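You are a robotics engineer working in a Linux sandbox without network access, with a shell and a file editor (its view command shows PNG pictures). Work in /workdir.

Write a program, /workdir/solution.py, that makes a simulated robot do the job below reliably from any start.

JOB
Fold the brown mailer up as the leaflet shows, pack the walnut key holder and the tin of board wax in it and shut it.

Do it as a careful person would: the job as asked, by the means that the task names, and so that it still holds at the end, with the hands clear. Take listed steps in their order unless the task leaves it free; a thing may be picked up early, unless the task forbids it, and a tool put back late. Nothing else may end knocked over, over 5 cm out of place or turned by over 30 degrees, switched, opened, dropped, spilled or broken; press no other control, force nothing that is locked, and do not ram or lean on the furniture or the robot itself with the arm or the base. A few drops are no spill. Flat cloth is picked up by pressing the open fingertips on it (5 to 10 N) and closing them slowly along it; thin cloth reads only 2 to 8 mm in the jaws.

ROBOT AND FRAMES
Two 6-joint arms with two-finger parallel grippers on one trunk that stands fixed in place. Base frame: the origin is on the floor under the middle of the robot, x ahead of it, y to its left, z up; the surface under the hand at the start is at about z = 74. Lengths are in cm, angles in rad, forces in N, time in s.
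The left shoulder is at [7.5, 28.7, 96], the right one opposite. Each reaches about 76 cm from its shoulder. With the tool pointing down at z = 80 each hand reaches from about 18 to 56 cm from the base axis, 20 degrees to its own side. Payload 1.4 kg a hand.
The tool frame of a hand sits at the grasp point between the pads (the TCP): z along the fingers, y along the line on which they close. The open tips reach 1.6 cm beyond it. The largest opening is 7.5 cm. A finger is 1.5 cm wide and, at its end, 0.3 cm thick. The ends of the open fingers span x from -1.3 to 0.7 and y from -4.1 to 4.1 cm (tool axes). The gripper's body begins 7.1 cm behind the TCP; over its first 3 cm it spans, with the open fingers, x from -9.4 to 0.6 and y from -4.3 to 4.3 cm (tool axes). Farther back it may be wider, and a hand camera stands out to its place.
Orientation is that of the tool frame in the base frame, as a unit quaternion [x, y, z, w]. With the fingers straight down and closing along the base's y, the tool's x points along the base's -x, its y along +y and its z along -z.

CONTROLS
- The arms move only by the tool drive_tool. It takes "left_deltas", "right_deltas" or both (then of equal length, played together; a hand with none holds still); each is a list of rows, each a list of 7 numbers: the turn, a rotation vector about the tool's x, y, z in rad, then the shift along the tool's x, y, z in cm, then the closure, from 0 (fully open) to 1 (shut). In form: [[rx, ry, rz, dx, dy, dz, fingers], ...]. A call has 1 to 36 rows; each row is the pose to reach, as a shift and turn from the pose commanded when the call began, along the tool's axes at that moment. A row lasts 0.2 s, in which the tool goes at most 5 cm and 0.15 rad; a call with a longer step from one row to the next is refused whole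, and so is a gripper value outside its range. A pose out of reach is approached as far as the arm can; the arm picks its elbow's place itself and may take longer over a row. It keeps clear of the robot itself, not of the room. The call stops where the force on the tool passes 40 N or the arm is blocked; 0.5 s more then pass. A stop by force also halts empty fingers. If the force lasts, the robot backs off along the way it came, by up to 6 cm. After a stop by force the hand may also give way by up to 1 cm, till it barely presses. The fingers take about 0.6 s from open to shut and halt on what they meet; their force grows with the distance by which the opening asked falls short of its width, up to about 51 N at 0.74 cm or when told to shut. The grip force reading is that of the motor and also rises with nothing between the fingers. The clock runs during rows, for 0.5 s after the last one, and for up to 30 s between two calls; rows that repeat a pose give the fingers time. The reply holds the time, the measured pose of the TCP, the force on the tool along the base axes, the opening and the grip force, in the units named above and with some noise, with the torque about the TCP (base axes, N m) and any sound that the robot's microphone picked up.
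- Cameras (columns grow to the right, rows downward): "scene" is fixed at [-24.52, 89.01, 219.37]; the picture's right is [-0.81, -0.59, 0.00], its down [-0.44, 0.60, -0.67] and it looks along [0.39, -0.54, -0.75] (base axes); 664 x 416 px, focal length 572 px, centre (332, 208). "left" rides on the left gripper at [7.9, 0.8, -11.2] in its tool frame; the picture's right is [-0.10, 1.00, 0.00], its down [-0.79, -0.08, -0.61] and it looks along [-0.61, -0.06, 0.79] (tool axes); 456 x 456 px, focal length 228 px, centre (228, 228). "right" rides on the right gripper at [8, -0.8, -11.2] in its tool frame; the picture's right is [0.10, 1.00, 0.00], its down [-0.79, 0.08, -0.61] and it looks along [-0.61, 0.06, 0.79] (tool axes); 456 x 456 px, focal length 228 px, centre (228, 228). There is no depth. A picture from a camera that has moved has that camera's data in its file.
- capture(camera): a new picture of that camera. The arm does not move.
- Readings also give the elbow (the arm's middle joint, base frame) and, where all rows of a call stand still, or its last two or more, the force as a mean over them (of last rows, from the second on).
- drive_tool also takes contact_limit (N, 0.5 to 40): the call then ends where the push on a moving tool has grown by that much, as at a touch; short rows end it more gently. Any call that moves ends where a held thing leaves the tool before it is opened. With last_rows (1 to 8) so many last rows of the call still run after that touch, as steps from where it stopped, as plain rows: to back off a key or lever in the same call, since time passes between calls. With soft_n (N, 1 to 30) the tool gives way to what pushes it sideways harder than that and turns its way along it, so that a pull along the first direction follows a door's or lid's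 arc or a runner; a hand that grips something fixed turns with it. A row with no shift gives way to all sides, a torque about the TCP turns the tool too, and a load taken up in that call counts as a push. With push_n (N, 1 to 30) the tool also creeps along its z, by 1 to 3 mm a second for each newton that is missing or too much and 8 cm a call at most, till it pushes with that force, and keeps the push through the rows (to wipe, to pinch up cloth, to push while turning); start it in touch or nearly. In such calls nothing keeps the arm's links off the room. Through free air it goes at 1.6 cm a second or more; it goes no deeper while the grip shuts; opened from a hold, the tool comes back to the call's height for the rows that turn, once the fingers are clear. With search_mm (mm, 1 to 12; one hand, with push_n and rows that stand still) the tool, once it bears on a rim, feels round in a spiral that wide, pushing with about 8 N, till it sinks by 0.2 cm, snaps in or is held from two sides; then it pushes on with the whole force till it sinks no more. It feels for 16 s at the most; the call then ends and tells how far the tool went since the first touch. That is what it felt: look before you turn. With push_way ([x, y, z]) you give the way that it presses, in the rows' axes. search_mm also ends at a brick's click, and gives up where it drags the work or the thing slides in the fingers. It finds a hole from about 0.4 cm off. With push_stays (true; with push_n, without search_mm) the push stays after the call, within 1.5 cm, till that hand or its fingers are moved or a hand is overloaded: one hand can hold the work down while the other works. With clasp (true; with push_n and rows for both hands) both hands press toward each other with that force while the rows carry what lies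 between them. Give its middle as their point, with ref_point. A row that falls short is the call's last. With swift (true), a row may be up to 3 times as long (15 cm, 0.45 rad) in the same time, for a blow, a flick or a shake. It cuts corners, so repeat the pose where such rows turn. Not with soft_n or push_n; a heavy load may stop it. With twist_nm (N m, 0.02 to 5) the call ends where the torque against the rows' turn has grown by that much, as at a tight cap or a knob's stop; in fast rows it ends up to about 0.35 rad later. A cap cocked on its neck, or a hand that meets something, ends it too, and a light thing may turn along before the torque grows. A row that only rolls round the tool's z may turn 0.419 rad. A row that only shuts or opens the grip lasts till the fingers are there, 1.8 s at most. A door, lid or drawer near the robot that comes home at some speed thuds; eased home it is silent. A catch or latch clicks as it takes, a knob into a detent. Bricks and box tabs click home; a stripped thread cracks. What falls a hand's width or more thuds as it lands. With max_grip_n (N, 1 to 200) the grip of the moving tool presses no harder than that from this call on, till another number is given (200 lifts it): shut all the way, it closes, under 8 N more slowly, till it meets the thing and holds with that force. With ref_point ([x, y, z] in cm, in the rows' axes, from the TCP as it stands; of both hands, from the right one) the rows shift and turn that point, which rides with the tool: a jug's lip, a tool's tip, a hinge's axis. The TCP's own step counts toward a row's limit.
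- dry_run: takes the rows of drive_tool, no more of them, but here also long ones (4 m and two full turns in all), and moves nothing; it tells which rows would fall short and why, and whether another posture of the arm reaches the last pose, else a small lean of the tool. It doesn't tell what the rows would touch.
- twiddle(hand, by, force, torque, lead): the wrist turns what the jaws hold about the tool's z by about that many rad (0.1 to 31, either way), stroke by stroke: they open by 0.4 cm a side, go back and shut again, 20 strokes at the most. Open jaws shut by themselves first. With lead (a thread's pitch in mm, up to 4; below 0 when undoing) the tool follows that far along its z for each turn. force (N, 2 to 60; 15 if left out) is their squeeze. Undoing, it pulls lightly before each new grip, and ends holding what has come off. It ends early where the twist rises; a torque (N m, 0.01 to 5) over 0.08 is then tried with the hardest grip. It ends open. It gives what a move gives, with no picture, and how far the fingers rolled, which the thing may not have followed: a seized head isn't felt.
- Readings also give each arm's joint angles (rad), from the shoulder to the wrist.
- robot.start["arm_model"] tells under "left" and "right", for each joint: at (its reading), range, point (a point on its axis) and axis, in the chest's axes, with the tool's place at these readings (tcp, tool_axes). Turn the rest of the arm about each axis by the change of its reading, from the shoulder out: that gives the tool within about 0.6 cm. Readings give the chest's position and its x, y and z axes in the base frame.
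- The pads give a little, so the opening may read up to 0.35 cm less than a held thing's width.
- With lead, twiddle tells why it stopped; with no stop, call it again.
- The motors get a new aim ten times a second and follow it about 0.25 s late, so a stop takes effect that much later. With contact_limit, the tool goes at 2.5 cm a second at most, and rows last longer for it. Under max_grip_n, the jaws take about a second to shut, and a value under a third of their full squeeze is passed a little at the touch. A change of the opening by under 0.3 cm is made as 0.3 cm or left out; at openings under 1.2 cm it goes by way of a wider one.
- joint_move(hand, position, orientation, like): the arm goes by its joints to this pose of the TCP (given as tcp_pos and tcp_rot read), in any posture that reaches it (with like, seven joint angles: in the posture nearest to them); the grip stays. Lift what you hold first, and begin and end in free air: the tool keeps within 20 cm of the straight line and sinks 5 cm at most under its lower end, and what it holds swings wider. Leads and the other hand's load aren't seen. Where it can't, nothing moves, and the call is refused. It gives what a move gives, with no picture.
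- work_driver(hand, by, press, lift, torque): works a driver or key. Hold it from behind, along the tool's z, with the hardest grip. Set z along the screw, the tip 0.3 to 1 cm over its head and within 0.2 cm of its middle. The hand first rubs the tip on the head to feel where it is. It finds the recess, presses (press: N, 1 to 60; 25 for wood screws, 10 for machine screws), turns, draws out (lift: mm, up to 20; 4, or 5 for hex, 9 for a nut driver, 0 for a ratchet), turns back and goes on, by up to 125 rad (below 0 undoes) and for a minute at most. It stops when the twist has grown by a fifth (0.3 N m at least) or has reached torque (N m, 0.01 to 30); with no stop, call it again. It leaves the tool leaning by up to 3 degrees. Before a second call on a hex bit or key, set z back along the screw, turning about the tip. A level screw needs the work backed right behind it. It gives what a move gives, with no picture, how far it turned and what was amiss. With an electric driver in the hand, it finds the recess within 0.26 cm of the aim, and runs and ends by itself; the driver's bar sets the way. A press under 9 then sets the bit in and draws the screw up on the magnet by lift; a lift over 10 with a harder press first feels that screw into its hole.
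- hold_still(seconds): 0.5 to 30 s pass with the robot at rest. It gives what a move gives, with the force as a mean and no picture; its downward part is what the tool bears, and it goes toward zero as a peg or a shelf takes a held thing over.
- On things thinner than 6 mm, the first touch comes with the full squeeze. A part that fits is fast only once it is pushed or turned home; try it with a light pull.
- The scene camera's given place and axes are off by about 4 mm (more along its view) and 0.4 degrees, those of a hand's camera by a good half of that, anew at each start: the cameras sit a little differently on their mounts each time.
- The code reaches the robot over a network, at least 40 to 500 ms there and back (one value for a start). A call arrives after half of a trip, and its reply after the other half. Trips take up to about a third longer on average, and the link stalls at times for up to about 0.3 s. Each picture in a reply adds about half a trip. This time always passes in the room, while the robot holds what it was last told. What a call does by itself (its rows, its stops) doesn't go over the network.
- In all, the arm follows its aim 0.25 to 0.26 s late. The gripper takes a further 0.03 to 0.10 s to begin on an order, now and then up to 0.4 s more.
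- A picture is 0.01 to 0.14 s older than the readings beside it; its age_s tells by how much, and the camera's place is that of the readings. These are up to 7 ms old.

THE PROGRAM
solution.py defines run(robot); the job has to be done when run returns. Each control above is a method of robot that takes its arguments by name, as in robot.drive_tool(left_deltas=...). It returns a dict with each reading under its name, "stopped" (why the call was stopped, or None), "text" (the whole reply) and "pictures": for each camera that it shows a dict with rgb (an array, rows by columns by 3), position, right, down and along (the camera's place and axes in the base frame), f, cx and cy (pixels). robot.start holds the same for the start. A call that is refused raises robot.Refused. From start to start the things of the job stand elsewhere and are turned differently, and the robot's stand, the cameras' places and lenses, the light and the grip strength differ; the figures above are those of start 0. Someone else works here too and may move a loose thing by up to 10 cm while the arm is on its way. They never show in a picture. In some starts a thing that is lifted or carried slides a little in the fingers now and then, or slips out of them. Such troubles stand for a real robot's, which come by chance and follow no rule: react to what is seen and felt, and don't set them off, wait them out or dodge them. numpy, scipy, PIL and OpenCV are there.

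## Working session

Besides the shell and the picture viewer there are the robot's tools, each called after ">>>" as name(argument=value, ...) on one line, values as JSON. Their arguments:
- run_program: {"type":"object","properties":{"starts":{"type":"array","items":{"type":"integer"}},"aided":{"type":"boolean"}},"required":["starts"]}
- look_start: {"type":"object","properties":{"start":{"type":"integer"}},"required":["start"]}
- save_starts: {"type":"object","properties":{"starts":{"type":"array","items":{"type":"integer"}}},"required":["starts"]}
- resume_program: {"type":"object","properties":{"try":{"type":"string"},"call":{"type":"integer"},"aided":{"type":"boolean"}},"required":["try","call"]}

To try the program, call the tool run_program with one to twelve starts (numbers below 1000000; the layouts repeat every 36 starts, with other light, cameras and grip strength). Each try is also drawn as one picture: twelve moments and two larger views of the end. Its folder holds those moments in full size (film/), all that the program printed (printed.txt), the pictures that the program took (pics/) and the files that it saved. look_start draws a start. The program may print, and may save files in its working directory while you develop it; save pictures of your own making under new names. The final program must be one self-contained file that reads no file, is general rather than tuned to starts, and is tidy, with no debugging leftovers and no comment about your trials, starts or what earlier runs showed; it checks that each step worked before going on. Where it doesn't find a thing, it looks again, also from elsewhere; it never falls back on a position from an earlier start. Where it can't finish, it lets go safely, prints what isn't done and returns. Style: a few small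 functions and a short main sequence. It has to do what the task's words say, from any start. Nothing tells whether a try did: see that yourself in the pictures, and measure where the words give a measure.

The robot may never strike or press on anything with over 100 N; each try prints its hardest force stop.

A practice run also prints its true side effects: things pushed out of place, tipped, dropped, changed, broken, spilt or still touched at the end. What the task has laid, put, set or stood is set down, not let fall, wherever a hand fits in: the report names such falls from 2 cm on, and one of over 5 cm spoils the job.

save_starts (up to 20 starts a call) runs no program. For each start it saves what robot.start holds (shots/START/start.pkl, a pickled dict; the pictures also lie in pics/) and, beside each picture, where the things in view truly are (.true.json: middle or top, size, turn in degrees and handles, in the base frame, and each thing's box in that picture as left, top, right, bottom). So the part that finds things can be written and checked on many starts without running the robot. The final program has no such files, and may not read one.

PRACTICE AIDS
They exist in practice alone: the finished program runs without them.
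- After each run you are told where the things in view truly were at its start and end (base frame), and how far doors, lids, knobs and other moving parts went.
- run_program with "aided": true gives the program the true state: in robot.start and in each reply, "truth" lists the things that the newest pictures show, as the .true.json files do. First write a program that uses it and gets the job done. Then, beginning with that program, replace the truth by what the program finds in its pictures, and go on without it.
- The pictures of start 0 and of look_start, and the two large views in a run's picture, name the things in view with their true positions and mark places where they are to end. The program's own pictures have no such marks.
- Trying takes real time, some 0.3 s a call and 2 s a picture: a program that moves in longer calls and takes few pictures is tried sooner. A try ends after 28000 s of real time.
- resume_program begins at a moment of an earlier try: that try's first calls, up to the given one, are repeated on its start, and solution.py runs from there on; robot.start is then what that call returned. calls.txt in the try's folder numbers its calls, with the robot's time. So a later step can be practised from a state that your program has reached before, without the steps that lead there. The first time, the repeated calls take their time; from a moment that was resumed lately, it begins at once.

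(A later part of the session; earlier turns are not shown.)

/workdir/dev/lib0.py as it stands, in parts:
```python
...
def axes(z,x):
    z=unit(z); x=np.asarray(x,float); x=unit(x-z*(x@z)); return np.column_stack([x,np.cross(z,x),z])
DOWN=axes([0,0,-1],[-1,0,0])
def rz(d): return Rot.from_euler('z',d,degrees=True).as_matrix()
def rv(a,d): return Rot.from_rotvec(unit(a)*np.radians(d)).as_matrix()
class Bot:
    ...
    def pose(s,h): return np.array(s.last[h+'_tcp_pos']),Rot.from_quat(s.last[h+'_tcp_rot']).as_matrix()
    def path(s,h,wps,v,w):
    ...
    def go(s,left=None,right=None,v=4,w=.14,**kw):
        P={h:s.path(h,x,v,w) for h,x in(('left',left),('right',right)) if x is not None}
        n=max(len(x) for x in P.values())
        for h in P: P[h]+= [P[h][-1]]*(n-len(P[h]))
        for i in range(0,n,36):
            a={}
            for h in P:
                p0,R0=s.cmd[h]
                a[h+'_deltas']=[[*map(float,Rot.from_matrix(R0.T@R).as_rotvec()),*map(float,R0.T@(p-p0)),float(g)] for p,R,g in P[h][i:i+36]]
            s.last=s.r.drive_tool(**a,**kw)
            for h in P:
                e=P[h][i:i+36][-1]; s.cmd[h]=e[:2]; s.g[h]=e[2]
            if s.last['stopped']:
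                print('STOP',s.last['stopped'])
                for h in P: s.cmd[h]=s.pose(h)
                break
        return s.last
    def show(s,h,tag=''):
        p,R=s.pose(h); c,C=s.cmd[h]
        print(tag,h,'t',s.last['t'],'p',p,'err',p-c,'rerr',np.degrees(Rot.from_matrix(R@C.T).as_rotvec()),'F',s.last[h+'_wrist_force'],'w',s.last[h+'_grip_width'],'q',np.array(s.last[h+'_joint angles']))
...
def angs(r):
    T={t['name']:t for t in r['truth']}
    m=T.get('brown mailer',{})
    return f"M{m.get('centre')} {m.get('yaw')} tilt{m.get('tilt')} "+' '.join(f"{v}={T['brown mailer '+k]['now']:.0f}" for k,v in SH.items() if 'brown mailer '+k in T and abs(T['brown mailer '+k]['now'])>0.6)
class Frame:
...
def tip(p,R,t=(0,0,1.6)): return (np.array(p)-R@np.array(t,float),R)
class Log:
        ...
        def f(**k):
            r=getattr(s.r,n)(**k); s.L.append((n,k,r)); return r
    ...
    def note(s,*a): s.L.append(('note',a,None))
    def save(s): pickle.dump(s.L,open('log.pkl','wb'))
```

```bash
cd /workdir; cat > dev/an1.py <<'E'
import pickle,numpy as np,sys
sys.path.insert(0,'dev')
from lib0 import *
L=pickle.load(open('runs/012_start9/log.pkl','rb'))
print(L[0][2]['left_tcp_pos'],L[0][2]['right_tcp_pos'])
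print(np.array(L[1][1]['left_deltas'])); print(np.array(L[1][1]['right_deltas']))
print(L[1][2]['text'])
keys=set()
for n,k,r in L:
    if r: 
        for l in r['text'].split('\n'):
            kk=l.split(':')[0]
            if kk not in keys: keys.add(kk); print(n,'|',l[:300]) if not kk.startswith(('left_','right_')) else None
E
python3 dev/an1.py
```

```text
[31.43, 11.26, 95.36] [30.77, -12.95, 95.31]
[[  0.07  -0.01  -0.06  -3.61  -0.46   1.24   1.  ]
 [  0.14  -0.02  -0.12  -7.23  -0.92   2.47   1.  ]
 [  0.2   -0.02  -0.19 -10.84  -1.37   3.71   1.  ]
 [  0.27  -0.03  -0.25 -14.46  -1.83   4.94   1.  ]
 [  0.27  -0.03  -0.25 -14.44  -1.78   8.19   1.  ]
 [  0.27  -0.03  -0.25 -14.42  -1.73  11.44   1.  ]
 [  0.27  -0.03  -0.25 -14.4   -1.68  14.69   1.  ]
 [  0.27  -0.03  -0.25 -14.38  -1.62  17.94   1.  ]]
[[  0.     0.     0.    -3.34  -1.69   0.78   1.  ]
 [  0.01   0.     0.    -6.67  -3.38   1.56   1.  ]
 [  0.01   0.     0.   -10.01  -5.07   2.34   1.  ]
 [  0.01   0.01   0.   -13.35  -6.75   3.13   1.  ]
 [  0.01   0.01   0.   -16.68  -8.44   3.91   1.  ]
 [  0.02   0.01   0.   -20.02 -10.13   4.69   1.  ]
 [  0.02   0.01   0.   -20.02 -10.13   4.69   1.  ]
 [  0.02   0.01   0.   -20.02 -10.13   4.69   1.  ]]
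t: 1.8
left_tcp_pos: [46.12, 9.24, 84.83]
left_tcp_rot: [-0.116, 0.983, -0.142, 0.026]
left_wrist_force: [1.2, 0.5, 1.5]
left_ft_torque: [0.04, 0.05, 0.0]
left_grip_width: 0.0
left_grip_force: 39.9
left_joint angles: [0.339, 0.756, 0.0, 1.34, 0.871, 1.339, 0.593]
left_elbow: [25.0, 23.3, 115.19]
right_tcp_pos: [50.6, -22.6, 91.15]
right_tcp_rot: [0.002, 1.0, 0.005, 0.01]
right_wrist_force: [-7.4, -1.3, -0.6]
right_ft_torque: [0.01, -0.09, -0.05]
right_grip_width: 0.0
right_grip_force: 40.2
right_joint angles: [0.147, 1.012, 0.0, 0.586, 1.522, 1.562, 0.152]
right_elbow: [30.09, -26.42, 110.0]
right hand out of reach, approached as far as the arm can: row 6 (row 6: joint 4 at its end (1 is at the shoulder); short by 0.5 cm and 0.0 rad)
left joints allow a turn about the tool's z of: [2.793, -1.396]
right joints allow a turn about the tool's z of: [1.92, -2.269]
chest position: [-0.0, 0.0, 96.01]
chest axes: [[1.0, 0.0, 0.0], [0.0, 1.0, 0.0], [0.0, 0.0, 1.0]]
start | t: 0.0
start | chest position: [-0.0, 0.0, 96.01]
start | chest axes: [[1.0, 0.0, 0.0], [0.0, 1.0, 0.0], [0.0, 0.0, 1.0]]
drive_tool | right hand out of reach, approached as far as the arm can: row 6 (row 6: joint 4 at its end (1 is at the shoulder); short by 0.5 cm and 0.0 rad)
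drive_tool | left joints allow a turn about the tool's z of: [2.793, -1.396]
drive_tool | right joints allow a turn about the tool's z of: [1.92, -2.269]
capture | taken
drive_tool | left hand out of reach, approached as far as the arm can: row 6 (row 6: joint 4 at its end (1 is at the shoulder); short by 1.1 cm and 0.122 rad)
```

```bash
cd /workdir; cat > dev/kin.py <<'E'
import numpy as np
from scipy.spatial.transform import Rotation as Rot
IDX=[0,1,3,4,5,6]
def skew(a): return np.array([[0,-a[2],a[1]],[a[2],0,-a[0]],[-a[1],a[0],0]])
def expm(a,t):
    K=skew(a); return np.eye(3)+np.sin(t)*K+(1-np.cos(t))*K@K
class Arm:
    def __init__(s,start,h):
        m=start['arm_model'][h]; c=np.array(start['chest position'])
        s.q0=np.array(m['at'])[IDX]; s.rng=np.array(m['range'])[IDX]; s.pt=np.array(m['point'])[IDX]+c
        s.ax=np.array(m['axis'])[IDX]; s.ax/=np.linalg.norm(s.ax,axis=1)[:,None]
        s.p0=np.array(m['tcp'])+c; s.R0=Rot.from_matrix(np.array(m['tool_axes']).T).as_matrix()
    def fk(s,q,jac=False):
        R=np.eye(3);t=np.zeros(3);A=[];P=[]
        for a,p,d in zip(s.ax,s.pt,q-s.q0):
            A.append(R@a);P.append(R@p+t)
            E=expm(a,d); t=t+R@(p-E@p); R=R@E
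        p=R@s.p0+t;R=R@s.R0
        if not jac: return p,R
        A=np.array(A);P=np.array(P)
        return p,R,np.vstack([np.cross(A,p-P).T,A.T]),P
    def ik(s,p,R,q):
        q=q.copy()
        for i in range(40):
            a,A,J,_=s.fk(q,True); e=np.r_[p-a,Rot.from_matrix(R@A.T).as_rotvec()*20]; J[3:]*=20
            if np.abs(e).max()<1e-3: break
            d=np.linalg.solve(J.T@J+.3*np.eye(6),J.T@e); q+=d*min(1,.5/np.abs(d).max())
        return q,np.linalg.norm(e)
E
cat > dev/an2.py <<'E'
import pickle,numpy as np,sys
sys.path.insert(0,'dev')
from lib0 import *; from kin import *
np.set_printoptions(precision=3)
L=pickle.load(open('runs/012_start9/log.pkl','rb'))
st=L[0][2]
for h in('left','right'):
    A=Arm(st,h); E=[];T=[];FE=[];DQ=[];prev=None
    cmd=(np.array(st[h+'_tcp_pos']),Rot.from_quat(st[h+'_tcp_rot']).as_matrix())
    for n,k,r in L[1:]:
        if n!='drive_tool': continue
        q=np.array(r[h+'_joint angles'])[IDX]
        if h+'_deltas' in k:
            row=k[h+'_deltas'][-1]
            if 'out of reach' in r['text']:
                import re; row=k[h+'_deltas'][int(re.search(r'row (\d+)',r['text'])[1])-1]
                if h+' hand out of' in r['text']: break
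            cmd=(cmd[0]+cmd[1]@row[3:6],cmd[1]@Rot.from_rotvec(row[:3]).as_matrix())
        p,R,J,_=A.fk(q,True); FE.append(np.r_[p-r[h+'_tcp_pos'],np.degrees(Rot.from_matrix(R@Rot.from_quat(r[h+'_tcp_rot']).as_matrix().T).as_rotvec())])
        qc,_=A.ik(*cmd,q); J[:3]/=100
        E.append(qc-q); T.append(-J.T@np.r_[r[h+'_wrist_force'],r[h+'_ft_torque']]); DQ.append(qc-(prev if prev is not None else qc)); prev=qc
    E,T,FE,DQ=map(np.array,(E,T,FE,DQ))
    print(h,len(E),'fk err',FE.mean(0),FE.std(0))
    for j in range(6):
        k,c=np.polyfit(E[:,j],T[:,j],1); big=np.abs(DQ[:,j])>.08
        print(j,'kp %.1f off %.2f res %.3f'%(k,c,np.std(T[:,j]-k*E[:,j]-c)),'err+ %.4f(%.4f) err- %.4f(%.4f)'%(E[big&(DQ[:,j]>0),j].mean(),E[big&(DQ[:,j]>0),j].std(),E[big&(DQ[:,j]<0),j].mean(),E[big&(DQ[:,j]<0),j].std()))
E
python3 dev/an2.py
```

```text
left 4 fk err [-0.003  0.001  0.018  0.028  0.018 -0.034] [0.02  0.022 0.023 0.017 0.04  0.029]
0 kp -6.6 off 0.15 res 0.203 err+ nan(nan) err- 0.0008(0.0000)
1 kp 18.1 off -0.10 res 0.435 err+ nan(nan) err- -0.0176(0.0000)
2 kp 16.1 off -0.14 res 0.615 err+ nan(nan) err- nan(nan)
3 kp 12.2 off -0.06 res 0.386 err+ 0.0203(0.0000) err- -0.0111(0.0000)
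4 kp -232.9 off -2.57 res 0.033 err+ nan(nan) err- nan(nan)
5 kp 5.3 off -0.02 res 0.046 err+ nan(nan) err- -0.0013(0.0000)
right 0 fk err nan nan/workdir/dev/an2.py:26: RuntimeWarning: Mean of empty slice.
  print(j,'kp %.1f off %.2f res %.3f'%(k,c,np.std(T[:,j]-k*E[:,j]-c)),'err+ %.4f(%.4f) err- %.4f(%.4f)'%(E[big&(DQ[:,j]>0),j].mean(),E[big&(DQ[:,j]>0),j].std(),E[big&(DQ[:,j]<0),j].mean(),E[big&(DQ[:,j]<0),j].std()))
numpy/_core/_methods.py:144: RuntimeWarning: invalid value encountered in scalar divide
  ret = ret.dtype.type(ret / rcount)
numpy/_core/_methods.py:222: RuntimeWarning: Degrees of freedom <= 0 for slice
  ret = _var(a, axis=axis, dtype=dtype, out=out, ddof=ddof,
numpy/_core/_methods.py:180: RuntimeWarning: invalid value encountered in divide
  arrmean = um.true_divide(arrmean, div, out=arrmean,
numpy/_core/_methods.py:214: RuntimeWarning: invalid value encountered in scalar divide
  ret = ret.dtype.type(ret / rcount)
/workdir/dev/an2.py:23: RuntimeWarning: Mean of empty slice.
  print(h,len(E),'fk err',FE.mean(0),FE.std(0))
Traceback (most recent call last):
  File "/workdir/dev/an2.py", line 25, in <module>
    k,c=np.polyfit(E[:,j],T[:,j],1); big=np.abs(DQ[:,j])>.08
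                   ~^^^^^
IndexError: too many indices for array: array is 1-dimensional, but 2 were indexed
```

```bash
cd /workdir; cat dev/lib0.py dev/kin.py > solution.py; cat >> solution.py <<'E'
def run(robot):
    robot=Log(robot); b=Bot(robot); M=Frame(robot.start)
    A={h:Arm(robot.start,h) for h in('left','right')}
    rng=np.random.default_rng(0)
    def ok(h,wps):
        q=np.array(b.last[h+'_joint angles'])[IDX]
        for p,R,g in b.path(h,wps,4,.14):
            q,e=A[h].ik(p,R,q)
            if e>.05 or (q<A[h].rng[:,0]+.1).any() or (q>A[h].rng[:,1]-.1).any(): return False
        return True
    b.go(left=[([33,24,90],DOWN,0)],right=[([33,-24,90],DOWN,0)])
    for i in range(80):
        W={}
        for h,sg in(('left',1),('right',-1)):
            while True:
                p=[rng.uniform(32,54),sg*rng.uniform(13,24),rng.uniform(82,88)]
                R=rv([1,0,0],sg*-rng.uniform(-5,45))@rv([0,1,0],rng.uniform(-25,25))@rz(rng.uniform(-70,70))@DOWN
                W[h]=[(p,R,0)]
                if i%2: W[h]=[(b.cmd[h][0]+rng.normal(size=3)*.5,rv(rng.normal(size=3),2)@b.cmd[h][1],0)]
                if ok(h,W[h]): break
        r=b.go(**W); robot.note('cmd',dict(b.cmd))
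        if 'reach' in r['text'] or r['stopped']: print(i,r['text'][-500:]); break
        if i%2==0:
            for h in W: robot.capture(camera=h)
    robot.save()
E
```

```text
(no output)
```

>>> run_program(starts=[9], aided=true)

```text
start 9: the program ran to its end; ended at 166 s after 161 calls; force stops 0; side effects: none; picture: runs/013_start9/film.png
truly, at the start (base frame, cm): brown mailer middle [44.8, 1.3, 74.1], turned -76.0 degrees; walnut key holder middle [42.8, 35.0, 74.9], turned 156.0 degrees; brown mailer inside top [45.2, 1.4, 74.3], turned -76.0 degrees; tin of board wax middle [42.3, -29.7, 74.9], turned 151.0 degrees; brown mailer left front ear middle [33.3, 10.9, 74.1], turned to -0.0 degrees (shut 90.0, open 0.0); brown mailer right front ear middle [39.1, -12.6, 74.1], turned to -0.0 degrees (shut 90.0, open 0.0); brown mailer left outer wall middle [41.7, 13.9, 74.1], turned to -0.0 degrees (shut 90.0, open 0.0); brown mailer left wall top middle [40.9, 17.3, 74.1], turned to 0.0 degrees (shut 90.0, open 0.0); brown mailer left inner wall middle [40.1, 20.6, 74.1], turned to 0.0 degrees (shut 90.0, open 0.0); brown mailer front wall middle [36.1, -0.9, 74.1], turned to 0.0 degrees (shut 90.0, open 0.0); brown mailer right outer wall middle [48.0, -11.3, 74.1], turned to -0.0 degrees (shut 90.0, open 0.0); brown mailer right wall top middle [48.8, -14.7, 74.1], turned to 0.0 degrees (shut 90.0, open 0.0); brown mailer left back ear middle [50.6, 15.2, 74.1], turned to 0.0 degrees (shut 90.0, open 0.0); brown mailer right inner wall middle [49.6, -18.1, 74.1], turned to 0.0 degrees (shut 90.0, open 0.0); brown mailer back wall middle [53.6, 3.5, 74.1], turned to -0.0 degrees (shut 90.0, open 0.0); brown mailer right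 back ear middle [56.4, -8.3, 74.1], turned to 0.0 degrees (shut 90.0, open 0.0)
truly, at the end (base frame, cm): brown mailer middle [44.8, 1.3, 74.1], turned -76.0 degrees; walnut key holder middle [42.8, 35.0, 74.9], turned 156.0 degrees; brown mailer inside top [45.2, 1.4, 74.3], turned -76.0 degrees; tin of board wax middle [42.3, -29.7, 74.9], turned 151.0 degrees; brown mailer left back ear middle [50.6, 15.2, 74.1], turned to 0.0 degrees (shut 90.0, open 0.0); brown mailer right front ear middle [39.1, -12.6, 74.1], turned to -0.0 degrees (shut 90.0, open 0.0); brown mailer left lid wing middle [59.7, 16.3, 74.1], turned to 0.0 degrees (shut 90.0, open 0.0); brown mailer back wall middle [53.6, 3.5, 74.1], turned to -0.0 degrees (shut 90.0, open 0.0); brown mailer lid middle [62.3, 5.6, 74.1], turned to -0.0 degrees (shut 90.0, open 0.0); brown mailer left outer wall middle [41.7, 13.9, 74.1], turned to -0.0 degrees (shut 90.0, open 0.0); brown mailer right wall top middle [48.8, -14.7, 74.1], turned to 0.0 degrees (shut 90.0, open 0.0); brown mailer right outer wall middle [48.0, -11.3, 74.1], turned to -0.0 degrees (shut 90.0, open 0.0); brown mailer left wall top middle [40.9, 17.3, 74.1], turned to 0.0 degrees (shut 90.0, open 0.0); brown mailer right inner wall middle [49.6, -18.1, 74.1], turned to 0.0 degrees (shut 90.0, open 0.0); brown mailer left inner wall middle [40.1, 20.6, 74.1], turned to 0.0 degrees (shut 90.0, open 0.0); brown mailer front wall middle [36.1, -0.9, 74.1], turned to 0.0 degrees (shut 90.0, open 0.0)
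truly, parts that move: brown mailer left front ear turns from 90 (shut) to 0 (open) degrees: -0 at the start, -0 to -0 on the way, -0 at the end; brown mailer right front ear turns from 90 (shut) to 0 (open) degrees: -0 at the start, -0 to -0 on the way, -0 at the end; brown mailer left outer wall turns from 90 (shut) to 0 (open) degrees: -0 at the start, -0 to -0 on the way, -0 at the end; brown mailer left wall top turns from 90 (shut) to 0 (open) degrees: 0 at the start, 0 to 0 on the way, 0 at the end; brown mailer left inner wall turns from 90 (shut) to 0 (open) degrees: 0 at the start, 0 to 0 on the way, 0 at the end; brown mailer front wall turns from 90 (shut) to 0 (open) degrees: 0 at the start, 0 to 0 on the way, 0 at the end; brown mailer right outer wall turns from 90 (shut) to 0 (open) degrees: -0 at the start, -0 to -0 on the way, -0 at the end; brown mailer right wall top turns from 90 (shut) to 0 (open) degrees: 0 at the start, 0 to 0 on the way, 0 at the end
```

```bash
cd /workdir; sed -i 's/012_start9/013_start9/' dev/an2.py; python3 dev/an2.py 2>&1 | tail -20
```

```text
left 81 fk err [-0.008 -0.004  0.006  0.001  0.005 -0.001] [0.029 0.023 0.028 0.053 0.073 0.059]
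0 kp 21.4 off 0.01 res 0.411 err+ 0.0022(0.0027) err- -0.0034(0.0020)
1 kp -8.8 off -0.03 res 0.303 err+ 0.0164(0.0040) err- -0.0112(0.0056)
2 kp 66.1 off 0.19 res 0.648 err+ 0.0048(0.0058) err- -0.0109(0.0067)
3 kp -27.5 off 0.03 res 0.531 err+ 0.0108(0.0074) err- -0.0092(0.0075)
4 kp -1.6 off -0.02 res 0.161 err+ 0.0071(0.0025) err- -0.0080(0.0020)
5 kp 1.8 off 0.02 res 0.078 err+ 0.0075(0.0035) err- -0.0086(0.0040)
right 81 fk err [ 0.007 -0.004  0.016 -0.005 -0.013 -0.007] [0.032 0.024 0.03  0.057 0.075 0.062]
0 kp 7.5 off -0.01 res 0.435 err+ 0.0048(0.0025) err- -0.0033(0.0031)
1 kp -11.3 off -0.15 res 0.300 err+ 0.0124(0.0058) err- -0.0171(0.0038)
2 kp 51.6 off -0.20 res 0.780 err+ 0.0100(0.0077) err- -0.0055(0.0129)
3 kp -34.7 off -0.21 res 0.573 err+ 0.0063(0.0083) err- -0.0117(0.0059)
4 kp 0.5 off -0.04 res 0.129 err+ 0.0098(0.0019) err- -0.0102(0.0029)
5 kp 3.9 off 0.02 res 0.098 err+ 0.0060(0.0046) err- -0.0078(0.0037)
```

```bash
cd /workdir; python3 - <<'E'
s=open('dev/lib0.py').read()
s=s.replace("            if s.last['stopped']:","            if 'out of reach' in s.last['text']: print([l for l in s.last['text'].split('\\n') if 'out of reach' in l])\n            if s.last['stopped']:")
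s=s.replace("""return f"M{m.get('centre')} {m.get('yaw')} tilt{m.get('tilt')} "+""","""return f"M{m.get('centre')} {m.get('yaw')} "+""")
open('dev/lib0.py','w').write(s)
E
cat dev/lib0.py > solution.py; cat >> solution.py <<'E'
def run(robot):
    b=Bot(robot); M=Frame(robot.start)
    def look(tag,t,h='right',cam='right'):
        r=robot.capture(camera=cam); p,R=b.pose(h)
        print(tag,'tip',M.R.T@(p+R@t-M.o),'F',(M.R.T@b.last[h+'_wrist_force']).round(1),angs(r))
    RL=axes(M.d(.3,0,-1),M.d(0,-1,0))
    b.go(left=[tip(M.p(-7,3,12),RL)+(1,),tip(M.p(-7,3,2),RL)+(1,)],right=[tip(M.p(20,-10,12),DOWN)+(0,)])
    b.go(left=[tip(M.p(-7,3,-2.2),RL)],v=1); b.show('left')
    RR=axes(M.d(0,.25,-1),M.d(1,0,0)); t=(0,-3.75,1.6)
    if (M.R.T@RR[:,1])[1]<0: t=(0,3.75,1.6)
    u=5
    b.go(right=[tip(M.p(u,-12.8,8),RR,t)+(0,),tip(M.p(u,-12.8,1.5),RR,t)])
    b.go(right=[tip(M.p(u,-12.8,-.2),RR,t)],v=.5); look('dn',t)
    b.go(right=[tip(M.p(u,-10.7,.1),RR,t)],v=.5); look('in',t)
    b.go(right=[tip(M.p(u,-5.9-4.8*np.cos(a),4.8*np.sin(a)+.3),RR,t) for a in np.radians(np.arange(0,50,5))],v=.3); look('up',t)
    RR=axes(M.d(0,.8,-1),M.d(1,0,0))
    for v in (-8,-7,-6,-5,-4,-3,-2):
        b.go(right=[tip(M.p(u,v,3),RR,t)],v=.7); look(f'v{v}',t)
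        b.go(right=[tip(M.p(u,v-4,2),RR,t)],v=1); look(f'  rel',t)
    robot.hold_still(seconds=10); look('10s',t)
    robot.hold_still(seconds=30); look('40s',t)
E
```

```text
(no output)
```

>>> run_program(starts=[9], aided=true)

```text
start 9: the program ran to its end; ended at 87 s after 41 calls; force stops 0; side effects: order box is still touched; picture: runs/014_start9/film.png
truly, at the start (base frame, cm): brown mailer middle [44.8, 1.3, 74.1], turned -76.0 degrees; walnut key holder middle [42.8, 35.0, 74.9], turned 156.0 degrees; brown mailer inside top [45.2, 1.4, 74.3], turned -76.0 degrees; tin of board wax middle [42.3, -29.7, 74.9], turned 151.0 degrees; brown mailer left front ear middle [33.3, 10.9, 74.1], turned to -0.0 degrees (shut 90.0, open 0.0); brown mailer right front ear middle [39.1, -12.6, 74.1], turned to -0.0 degrees (shut 90.0, open 0.0); brown mailer left outer wall middle [41.7, 13.9, 74.1], turned to -0.0 degrees (shut 90.0, open 0.0); brown mailer left wall top middle [40.9, 17.3, 74.1], turned to 0.0 degrees (shut 90.0, open 0.0); brown mailer left inner wall middle [40.1, 20.6, 74.1], turned to 0.0 degrees (shut 90.0, open 0.0); brown mailer front wall middle [36.1, -0.9, 74.1], turned to 0.0 degrees (shut 90.0, open 0.0); brown mailer right outer wall middle [48.0, -11.3, 74.1], turned to -0.0 degrees (shut 90.0, open 0.0); brown mailer right wall top middle [48.8, -14.7, 74.1], turned to 0.0 degrees (shut 90.0, open 0.0); brown mailer left back ear middle [50.6, 15.2, 74.1], turned to 0.0 degrees (shut 90.0, open 0.0); brown mailer right inner wall middle [49.6, -18.1, 74.1], turned to 0.0 degrees (shut 90.0, open 0.0); brown mailer back wall middle [53.6, 3.5, 74.1], turned to -0.0 degrees (shut 90.0, open 0.0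); brown mailer right back ear middle [56.4, -8.3, 74.1], turned to 0.0 degrees (shut 90.0, open 0.0)
truly, at the end (base frame, cm): brown mailer middle [45.0, 1.2, 74.1], turned -75.0 degrees; walnut key holder middle [42.8, 35.0, 74.9], turned 156.0 degrees; brown mailer inside top [45.4, 1.3, 74.3], turned -75.0 degrees; tin of board wax middle [42.3, -29.7, 74.9], turned 151.0 degrees; brown mailer left outer wall middle [41.7, 13.8, 74.1], turned to 0.0 degrees (shut 90.0, open 0.0); brown mailer left back ear middle [50.6, 15.2, 74.2], turned to 0.0 degrees (shut 90.0, open 0.0); brown mailer front wall middle [36.3, -1.1, 74.2], turned to 0.1 degrees (shut 90.0, open 0.0); brown mailer right front ear middle [39.4, -12.8, 74.2], turned to -0.0 degrees (shut 90.0, open 0.0); brown mailer left wall top middle [40.8, 17.1, 74.2], turned to -0.0 degrees (shut 90.0, open 0.0); brown mailer back wall middle [53.8, 3.5, 74.1], turned to 0.0 degrees (shut 90.0, open 0.0); brown mailer right outer wall middle [48.3, -11.4, 74.2], turned to -0.0 degrees (shut 90.0, open 0.0); brown mailer left inner wall middle [40.0, 20.5, 74.2], turned to -0.0 degrees (shut 90.0, open 0.0); brown mailer right wall top middle [49.2, -14.8, 74.2], turned to 0.0 degrees (shut 90.0, open 0.0); brown mailer left front ear middle [33.3, 10.7, 74.2], turned to -0.0 degrees (shut 90.0, open 0.0); brown mailer left lid wing middle [59.7, 16.4, 74.2], turned to 0.0 degrees (shut 90.0, open 0.0); brown mailer right back ear middle [56.7, -8.3, 74.2], turned to 0.0 degrees (shut 90.0, open 0.0)
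truly, parts that move: brown mailer left front ear turns from 90 (shut) to 0 (open) degrees: -0 at the start, -0 to -0 on the way, -0 at the end; brown mailer right front ear turns from 90 (shut) to 0 (open) degrees: -0 at the start, -0 to -0 on the way, -0 at the end; brown mailer left outer wall turns from 90 (shut) to 0 (open) degrees: -0 at the start, -0 to -0 on the way, 0 at the end; brown mailer left wall top turns from 90 (shut) to 0 (open) degrees: 0 at the start, 0 to 0 on the way, -0 at the end; brown mailer left inner wall turns from 90 (shut) to 0 (open) degrees: 0 at the start, 0 to 0 on the way, -0 at the end; brown mailer front wall turns from 90 (shut) to 0 (open) degrees: 0 at the start, 0 to 0.1 on the way, 0.1 at the end; brown mailer right outer wall turns from 90 (shut) to 0 (open) degrees: -0 at the start, -0 to -0 on the way, -0 at the end; brown mailer right wall top turns from 90 (shut) to 0 (open) degrees: 0 at the start, 0 to 0 on the way, 0 at the end
 left t 3.9 p [46.16  9.09 75.82] err [ 0.25 -0.17  2.49] rerr [-0.27 -0.47 -0.35] F [-1.6, 2.6, 7.6] w 0.0 q [0.34 0.92 0.   1.44 0.61 1.32 0.59]
dn tip [  4.84 -12.65   0.31] F [0.8 1.3 1. ] M[44.8, 1.3, 74.1] -76.0 
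in tip [  5.29 -11.65   0.24] F [ 0.7 -2.5  1.7] M[44.9, 1.2, 74.1] -76.0 
up tip [ 5.15 -9.9   2.73] F [ 1.7 -2.1 -1. ] M[45.0, 1.2, 74.1] -75.0 
v-8 tip [ 5.23 -8.27  2.37] F [-2.   2.  -1.4] M[45.0, 1.2, 74.1] -75.0 
  rel tip [  5.17 -12.15   1.51] F [-1.3  2.4 -0.4] M[45.0, 1.2, 74.1] -75.0 
v-7 tip [ 4.96 -7.11  3.24] F [ 1.2 -3.2  0.5] M[45.0, 1.2, 74.1] -75.0 
  rel tip [  5.35 -11.21   1.49] F [-0.9  1.4 -0.6] M[45.0, 1.2, 74.1] -75.0 
v-6 tip [ 4.98 -6.08  3.15] F [ 1.  -2.1 -0.2] M[45.0, 1.2, 74.1] -75.0 
  rel tip [  5.15 -10.2    1.41] F [-2.1  2.  -2.1] M[45.0, 1.2, 74.1] -75.0 
v-5 tip [ 4.92 -4.97  3.37] F [ 0.4 -2.9  0.9] M[45.0, 1.2, 74.1] -75.0 
  rel tip [ 5.25 -9.24  1.38] F [-0.7  1.7  0.1] M[45.0, 1.2, 74.1] -75.0 
v-4 tip [ 4.97 -3.94  3.42] F [-0.  -2.3  0.8] M[45.0, 1.2, 74.1] -75.0 
  rel tip [ 5.19 -8.25  1.55] F [ 0.2  1.7 -0.1] M[45.0, 1.2, 74.1] -75.0 
v-3 tip [ 5.   -3.06  3.37] F [ 1.7 -2.8  0.3] M[45.0, 1.2, 74.1] -75.0 
  rel tip [ 5.15 -7.3   1.5 ] F [-0.9  1.7 -0.2] M[45.0, 1.2, 74.1] -75.0 
v-2 tip [ 5.06 -2.06  3.46] F [ 1.7 -2.7  0.8] M[45.0, 1.2, 74.1] -75.0 
  rel tip [ 5.19 -6.19  1.39] F [-0.5  2.8 -1.8] M[45.0, 1.2, 74.1] -75.0 
10s tip [ 5.19 -6.19  1.39] F [-0.5  2.8 -1.8] M[45.0, 1.2, 74.1] -75.0 
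40s tip [ 5.19 -6.19  1.39] F [-0.5  2.8 -1.8] M[45.0, 1.2, 74.1] -75.0
```

```bash
cd /workdir; cat dev/lib0.py > solution.py; cat >> solution.py <<'E'
def run(robot):
    b=Bot(robot); M=Frame(robot.start)
    def look(tag,t,h='right',cam='right'):
        r=robot.capture(camera=cam); p,R=b.pose(h)
        print(tag,'tip',M.R.T@(p+R@t-M.o),'F',(M.R.T@b.last[h+'_wrist_force']).round(1),angs(r))
    RL=axes(M.d(.4,0,-1),M.d(-1,0,0))
    b.go(left=[tip(M.p(-2,8,10),RL)+(0,),tip(M.p(-2,8,2),RL)],right=[tip(M.p(20,-10,12),DOWN)+(0,)])
    b.go(left=[tip(M.p(-2,8,-4.2),RL)],v=1); b.show('left')
    RR=axes(M.d(0,.35,-1),M.d(1,0,0)); t=(0,-3.75,1.6)
    if (M.R.T@RR[:,1])[1]<0: t=(0,3.75,1.6)
    u=3
    b.go(right=[tip(M.p(u,-12.7,8),RR,t)+(0,),tip(M.p(u,-12.7,1.5),RR,t)])
    b.go(right=[tip(M.p(u,-12.7,-.2),RR,t)],v=.5); look('dn',t)
    b.go(right=[tip(M.p(u,-9.7,-.1),RR,t)],v=.5); look('in',t)
    for a0 in (0,20,40):
        b.go(right=[tip(M.p(u,-5.9-3.9*np.cos(a)+.5*np.sin(a),4.8*np.sin(a)+.3),RR,t) for a in np.radians(np.arange(a0+5,a0+21,5))],v=.3); look('up',t)
    RR=axes(M.d(0,.8,-1),M.d(1,0,0))
    for v in (-7,-6,-5,-4,-3,-2):
        b.go(right=[tip(M.p(u,v,3),RR,t)],v=.7); look(f'v{v}',t)
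        b.go(right=[tip(M.p(u,v-4,2),RR,t)],v=1); look(f'  rel',t)
    robot.hold_still(seconds=30); look('30s',t)
E
```

```text
(no output)
```

>>> run_program(starts=[9], aided=true)

```text
start 9: the program ran to its end; ended at 77 s after 39 calls; force stops 0; side effects: order box is still touched; picture: runs/015_start9/film.png
truly, at the start (base frame, cm): brown mailer middle [44.8, 1.3, 74.1], turned -76.0 degrees; walnut key holder middle [42.8, 35.0, 74.9], turned 156.0 degrees; brown mailer inside top [45.2, 1.4, 74.3], turned -76.0 degrees; tin of board wax middle [42.3, -29.7, 74.9], turned 151.0 degrees; brown mailer left front ear middle [33.3, 10.9, 74.1], turned to -0.0 degrees (shut 90.0, open 0.0); brown mailer right front ear middle [39.1, -12.6, 74.1], turned to -0.0 degrees (shut 90.0, open 0.0); brown mailer left outer wall middle [41.7, 13.9, 74.1], turned to -0.0 degrees (shut 90.0, open 0.0); brown mailer left wall top middle [40.9, 17.3, 74.1], turned to 0.0 degrees (shut 90.0, open 0.0); brown mailer left inner wall middle [40.1, 20.6, 74.1], turned to 0.0 degrees (shut 90.0, open 0.0); brown mailer front wall middle [36.1, -0.9, 74.1], turned to 0.0 degrees (shut 90.0, open 0.0); brown mailer right outer wall middle [48.0, -11.3, 74.1], turned to -0.0 degrees (shut 90.0, open 0.0); brown mailer right wall top middle [48.8, -14.7, 74.1], turned to 0.0 degrees (shut 90.0, open 0.0); brown mailer left back ear middle [50.6, 15.2, 74.1], turned to 0.0 degrees (shut 90.0, open 0.0); brown mailer right inner wall middle [49.6, -18.1, 74.1], turned to 0.0 degrees (shut 90.0, open 0.0); brown mailer back wall middle [53.6, 3.5, 74.1], turned to -0.0 degrees (shut 90.0, open 0.0); brown mailer right back ear middle [56.4, -8.3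, 74.1], turned to 0.0 degrees (shut 90.0, open 0.0)
truly, at the end (base frame, cm): brown mailer middle [45.1, 1.1, 74.1], turned -75.0 degrees; walnut key holder middle [42.8, 35.0, 74.9], turned 156.0 degrees; brown mailer inside top [45.5, 1.2, 74.3], turned -75.0 degrees; tin of board wax middle [42.3, -29.7, 74.9], turned 151.0 degrees; brown mailer back wall middle [53.9, 3.4, 74.1], turned to 0.0 degrees (shut 90.0, open 0.0); brown mailer front wall middle [36.4, -1.1, 74.2], turned to 1.1 degrees (shut 90.0, open 0.0); brown mailer left back ear middle [50.7, 15.1, 74.2], turned to 0.0 degrees (shut 90.0, open 0.0); brown mailer lid middle [62.5, 5.6, 74.1], turned to -0.0 degrees (shut 90.0, open 0.0); brown mailer right front ear middle [39.5, -12.8, 74.2], turned to 0.0 degrees (shut 90.0, open 0.0); brown mailer right outer wall middle [48.4, -11.4, 74.2], turned to 0.0 degrees (shut 90.0, open 0.0); brown mailer left lid wing middle [59.8, 16.3, 74.2], turned to 0.0 degrees (shut 90.0, open 0.0); brown mailer left outer wall middle [41.8, 13.7, 74.2], turned to 0.0 degrees (shut 90.0, open 0.0); brown mailer right wall top middle [49.3, -14.8, 74.2], turned to -0.0 degrees (shut 90.0, open 0.0); brown mailer right back ear middle [56.8, -8.4, 74.2], turned to 0.0 degrees (shut 90.0, open 0.0); brown mailer left wall top middle [41.0, 17.1, 74.2], turned to -0.0 degrees (shut 90.0, open 0.0); brown mailer left front ear middle [33.4, 10.6, 74.2], turned to -0.0 degrees (shut 90.0, open 0.0)
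truly, parts that move: brown mailer left front ear turns from 90 (shut) to 0 (open) degrees: -0 at the start, -0 to -0 on the way, -0 at the end; brown mailer right front ear turns from 90 (shut) to 0 (open) degrees: -0 at the start, -0 to -0 on the way, 0 at the end; brown mailer left outer wall turns from 90 (shut) to 0 (open) degrees: -0 at the start, -0 to -0 on the way, 0 at the end; brown mailer left wall top turns from 90 (shut) to 0 (open) degrees: 0 at the start, 0 to 0 on the way, -0 at the end; brown mailer left inner wall turns from 90 (shut) to 0 (open) degrees: 0 at the start, 0 to 0 on the way, 0 at the end; brown mailer front wall turns from 90 (shut) to 0 (open) degrees: 0 at the start, 0 to 1.1 on the way, 1.1 at the end; brown mailer right outer wall turns from 90 (shut) to 0 (open) degrees: -0 at the start, -0 to -0 on the way, 0 at the end; brown mailer right wall top turns from 90 (shut) to 0 (open) degrees: 0 at the start, 0 to 0 on the way, -0 at the end
 left t 5.1 p [52.22  5.61 75.99] err [ 0.29 -0.14  4.7 ] rerr [-0.93 -0.23  0.41] F [-2.9, 3.6, 13.7] w 7.51 q [ 0.45  1.06  0.    1.1   0.72  1.27 -0.83]
dn tip [  2.7  -12.6    0.32] F [-0.2  0.   3. ] M[44.8, 1.3, 74.1] -76.0 
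in tip [  3.19 -11.59   0.33] F [ 1.3 -4.8  3.1] M[45.0, 1.2, 74.2] -76.0 
up tip [  3.48 -11.17   0.86] F [ 0.3 -0.3 -0.4] M[45.1, 1.2, 74.1] -75.0 F=1
up tip [ 2.78 -9.18  2.48] F [-0.7 -0.3 -2.5] M[45.1, 1.2, 74.1] -75.0 F=1
up tip [ 2.91 -7.97  3.72] F [ 1.2 -2.2 -0.7] M[45.1, 1.2, 74.1] -75.0 F=1
v-7 tip [ 3.2  -7.29  2.42] F [-2.3  2.6 -1.2] M[45.1, 1.2, 74.1] -75.0 F=1
  rel tip [  3.38 -11.15   1.46] F [-1.5  3.  -2.4] M[45.1, 1.2, 74.1] -75.0 F=1
v-6 tip [ 2.97 -6.07  3.23] F [ 0.8 -2.2  0.5] M[45.1, 1.2, 74.1] -75.0 F=1
  rel tip [  3.17 -10.25   1.32] F [-1.5  1.4 -1.8] M[45.1, 1.2, 74.1] -75.0 F=1
v-5 tip [ 2.86 -4.95  3.39] F [ 0.7 -3.1  0.9] M[45.1, 1.2, 74.1] -75.0 F=1
  rel tip [ 3.32 -9.24  1.35] F [-0.8  1.6 -0.8] M[45.1, 1.2, 74.1] -75.0 F=1
v-4 tip [ 2.94 -3.97  3.45] F [ 0.4 -2.8  0.9] M[45.1, 1.2, 74.1] -75.0 F=1
  rel tip [ 3.2  -8.22  1.53] F [-1.6  4.2 -2.1] M[45.1, 1.2, 74.1] -75.0 F=1
v-3 tip [ 3.   -3.13  3.4 ] F [ 1.7 -2.7  0.1] M[45.1, 1.2, 74.1] -75.0 F=1
  rel tip [ 3.18 -7.28  1.5 ] F [-1.4  2.  -1.5] M[45.1, 1.2, 74.1] -75.0 F=1
v-2 tip [ 3.07 -2.46  3.31] F [ 3.  -5.1  1.5] M[45.1, 1.2, 74.1] -75.0 F=1
  rel tip [ 3.15 -6.22  1.41] F [-0.7  2.9 -1.8] M[45.1, 1.2, 74.1] -75.0 F=1
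30s tip [ 3.15 -6.22  1.41] F [-0.7  2.9 -1.8] M[45.1, 1.1, 74.1] -75.0 F=1
```

```bash
cd /workdir; python3 dev/mp.py 015 right -r 1: -c 6 -s .7 -g .7
```

```text
18
```

View /workdir/view/a.png

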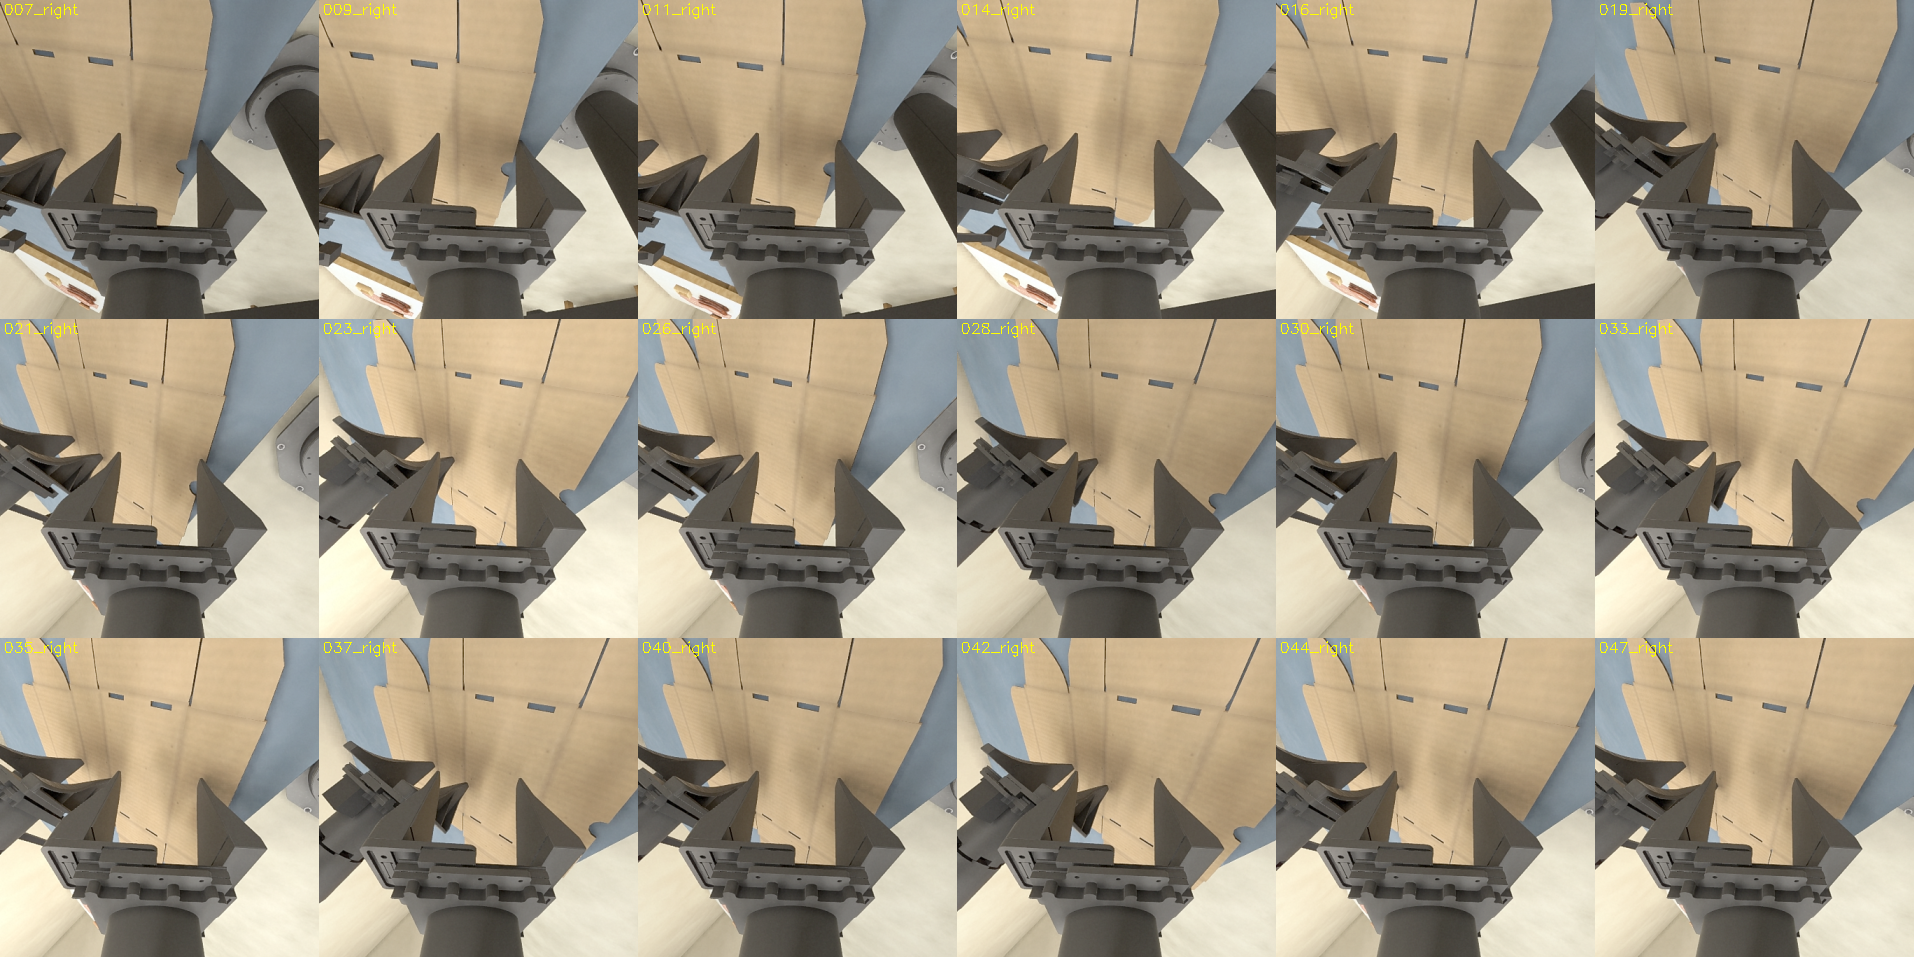

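```bash
cd /workdir; cat dev/lib0.py > solution.py; cat >> solution.py <<'E'
def run(robot):
    b=Bot(robot); M=Frame(robot.start)
    def look(tag,t,h='right',cam='right'):
        r=robot.capture(camera=cam); p,R=b.pose(h)
        print(tag,'tip',M.R.T@(p+R@t-M.o),'F',(M.R.T@b.last[h+'_wrist_force']).round(1),angs(r)[26:])
    RL=axes(M.d(.4,0,-1),M.d(0,-1,0))
    b.go(left=[tip(M.p(-6,-3,12),RL)+(1,),tip(M.p(-6,-3,2),RL)+(1,)],right=[tip(M.p(25,0,15),DOWN)+(0,)])
    b.go(left=[tip(M.p(-6,-3,-3.2),RL)],v=1)
    RR=axes(M.d(-.4,0,-1),M.d(0,-1,0)); t=(0,-3.75,1.6)
    v=-8.5
    b.go(right=[tip(M.p(15.6,v,5),RR,t),tip(M.p(15.6,v,1.5),RR,t)])
    b.go(right=[tip(M.p(15.6,v,-.4),RR,t)],v=.5)
    b.go(right=[tip(M.p(13.7,v,-.2),RR,t)],v=.5); look('in',t)
    for a0 in (0,20,40):
        b.go(right=[tip(M.p(9.5+4.2*np.cos(a),v,4.5*np.sin(a)+.3),RR,t) for a in np.radians(np.arange(a0+5,a0+21,5))],v=.3); look('up',t)
    RR=axes(M.d(-.8,0,-1),M.d(0,-1,0))
    for u in (11,10,9,8,7,6):
        b.go(right=[tip(M.p(u,v,3),RR,t)],v=.7); look(f'u{u}',t)
        b.go(right=[tip(M.p(u+5,v,2),RR,t)],v=1); look(f'  rel',t)
    robot.hold_still(seconds=30); look('30s',t)
E
```

```text
(no output)
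```

>>> run_program(starts=[15], aided=true)

```text
start 15: the program ran to its end; ended at 79 s after 38 calls; force stops 0; side effects: order box is still touched; picture: runs/016_start15/film.png
truly, at the start (base frame, cm): brown mailer middle [34.7, 0.8, 74.1], turned -89.0 degrees; walnut key holder middle [31.0, 39.1, 74.9], turned -78.0 degrees; brown mailer inside top [35.1, 0.8, 74.3], turned -89.0 degrees; tin of board wax middle [40.9, -32.3, 74.9], turned 20.0 degrees; brown mailer left wall top middle [34.5, 17.3, 74.1], turned to 0.0 degrees (shut 90.0, open 0.0); brown mailer left inner wall middle [34.5, 20.7, 74.1], turned to 0.0 degrees (shut 90.0, open 0.0); brown mailer left outer wall middle [34.5, 13.8, 74.1], turned to -0.0 degrees (shut 90.0, open 0.0); brown mailer left back ear middle [43.5, 13.0, 74.1], turned to 0.0 degrees (shut 90.0, open 0.0); brown mailer left front ear middle [25.6, 12.8, 74.1], turned to -0.0 degrees (shut 90.0, open 0.0); brown mailer right outer wall middle [34.8, -12.2, 74.1], turned to -0.0 degrees (shut 90.0, open 0.0); brown mailer right front ear middle [25.9, -11.4, 74.1], turned to -0.0 degrees (shut 90.0, open 0.0); brown mailer right wall top middle [34.8, -15.7, 74.1], turned to 0.0 degrees (shut 90.0, open 0.0); brown mailer right inner wall middle [34.9, -19.1, 74.1], turned to 0.0 degrees (shut 90.0, open 0.0); brown mailer left lid wing middle [52.6, 12.0, 74.1], turned to 0.0 degrees (shut 90.0, open 0.0); brown mailer right back ear middle [43.7, -11.2, 74.1], turned to 0.0 degrees (shut 90.0, open 0.0); brown mailer back wall middle [43.7, 0.9, 74.1], turned to -0.0 degrees (shut 90.0, open 0.0)
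truly, at the end (base frame, cm): brown mailer middle [34.6, 0.5, 74.1], turned -90.0 degrees; walnut key holder middle [31.0, 39.1, 74.9], turned -78.0 degrees; brown mailer inside top [35.0, 0.5, 74.3], turned -90.0 degrees; tin of board wax middle [40.9, -32.3, 74.9], turned 20.0 degrees; brown mailer left outer wall middle [34.6, 13.5, 74.1], turned to 0.0 degrees (shut 90.0, open 0.0); brown mailer right front ear middle [25.8, -11.7, 74.2], turned to 0.0 degrees (shut 90.0, open 0.0); brown mailer left front ear middle [25.7, 12.5, 74.2], turned to 0.0 degrees (shut 90.0, open 0.0); brown mailer left wall top middle [34.6, 17.0, 74.2], turned to -0.0 degrees (shut 90.0, open 0.0); brown mailer front wall middle [25.6, 0.4, 74.2], turned to 0.0 degrees (shut 90.0, open 0.0); brown mailer right outer wall middle [34.7, -12.5, 74.2], turned to -0.0 degrees (shut 90.0, open 0.0); brown mailer left back ear middle [43.5, 12.6, 74.2], turned to 0.0 degrees (shut 90.0, open 0.0); brown mailer right wall top middle [34.7, -16.0, 74.2], turned to -0.0 degrees (shut 90.0, open 0.0); brown mailer left inner wall middle [34.5, 20.4, 74.2], turned to -0.0 degrees (shut 90.0, open 0.0); brown mailer back wall middle [43.7, 0.5, 74.1], turned to -0.0 degrees (shut 90.0, open 0.0); brown mailer right inner wall middle [34.8, -19.4, 74.2], turned to -0.0 degrees (shut 90.0, open 0.0); brown mailer right back ear middle [43.6, -11.6, 74.2], turned to 0.0 degrees (shut 90.0, open 0.0)
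truly, parts that move: brown mailer left wall top turns from 90 (shut) to 0 (open) degrees: 0 at the start, 0 to 0 on the way, -0 at the end; brown mailer left inner wall turns from 90 (shut) to 0 (open) degrees: 0 at the start, 0 to 0 on the way, -0 at the end; brown mailer left outer wall turns from 90 (shut) to 0 (open) degrees: -0 at the start, -0 to -0 on the way, 0 at the end; brown mailer left back ear turns from 90 (shut) to 0 (open) degrees: 0 at the start, 0 to 0 on the way, 0 at the end; brown mailer left front ear turns from 90 (shut) to 0 (open) degrees: -0 at the start, -0 to -0 on the way, 0 at the end; brown mailer right outer wall turns from 90 (shut) to 0 (open) degrees: -0 at the start, -0 to -0 on the way, -0 at the end; brown mailer right front ear turns from 90 (shut) to 0 (open) degrees: -0 at the start, -0 to 12 on the way, 0 at the end; brown mailer right wall top turns from 90 (shut) to 0 (open) degrees: 0 at the start, 0 to 0 on the way, -0 at the end
in tip [14.98 -8.49 -0.13] F [ 5.5 -0.6  2.1] 
up tip [14.87 -8.6   1.07] F [ 2.7  2.7 -2.1] Fe=12
up tip [13.29 -8.6   2.6 ] F [-0.5 -0.8 -1. ] 
up tip [12.09 -8.72  3.65] F [ 0.1  0.1 -1.9] 
u11 tip [10.79 -8.24  3.4 ] F [0.1 0.5 2.8] 
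  rel tip [15.83 -7.92  2.21] F [-1.  -0.7  0.7] 
u10 tip [10.22 -8.99  3.02] F [ 1.4 -0.1 -0.3] 
  rel tip [14.66 -7.94  2.18] F [-1.3 -1.2  0.2] 
u9 tip [ 9.22 -8.91  3.1 ] F [ 2.4 -3.   1.2] 
  rel tip [13.85 -7.88  2.23] F [-0.6  0.   1.3] 
u8 tip [ 8.25 -8.92  3.13] F [ 1.7 -2.1  0.9] 
  rel tip [12.76 -7.96  2.13] F [-1.2  0.2  1. ] 
u7 tip [ 7.16 -8.97  3.07] F [0.6 0.2 0.1] 
  rel tip [11.74 -8.06  1.99] F [-0.9  0.4 -0.5] 
u6 tip [ 6.23 -8.94  3.12] F [ 1.8 -0.7  1. ] 
  rel tip [10.82 -8.19  1.92] F [-1.2 -0.3 -0.3] 
30s tip [10.82 -8.19  1.92] F [-1.2 -0.3 -0.3]
```

```bash
cd /workdir; python3 dev/mp.py 016 right -r 1: -c 6 -s .7 -g .7
```

```text
17
```

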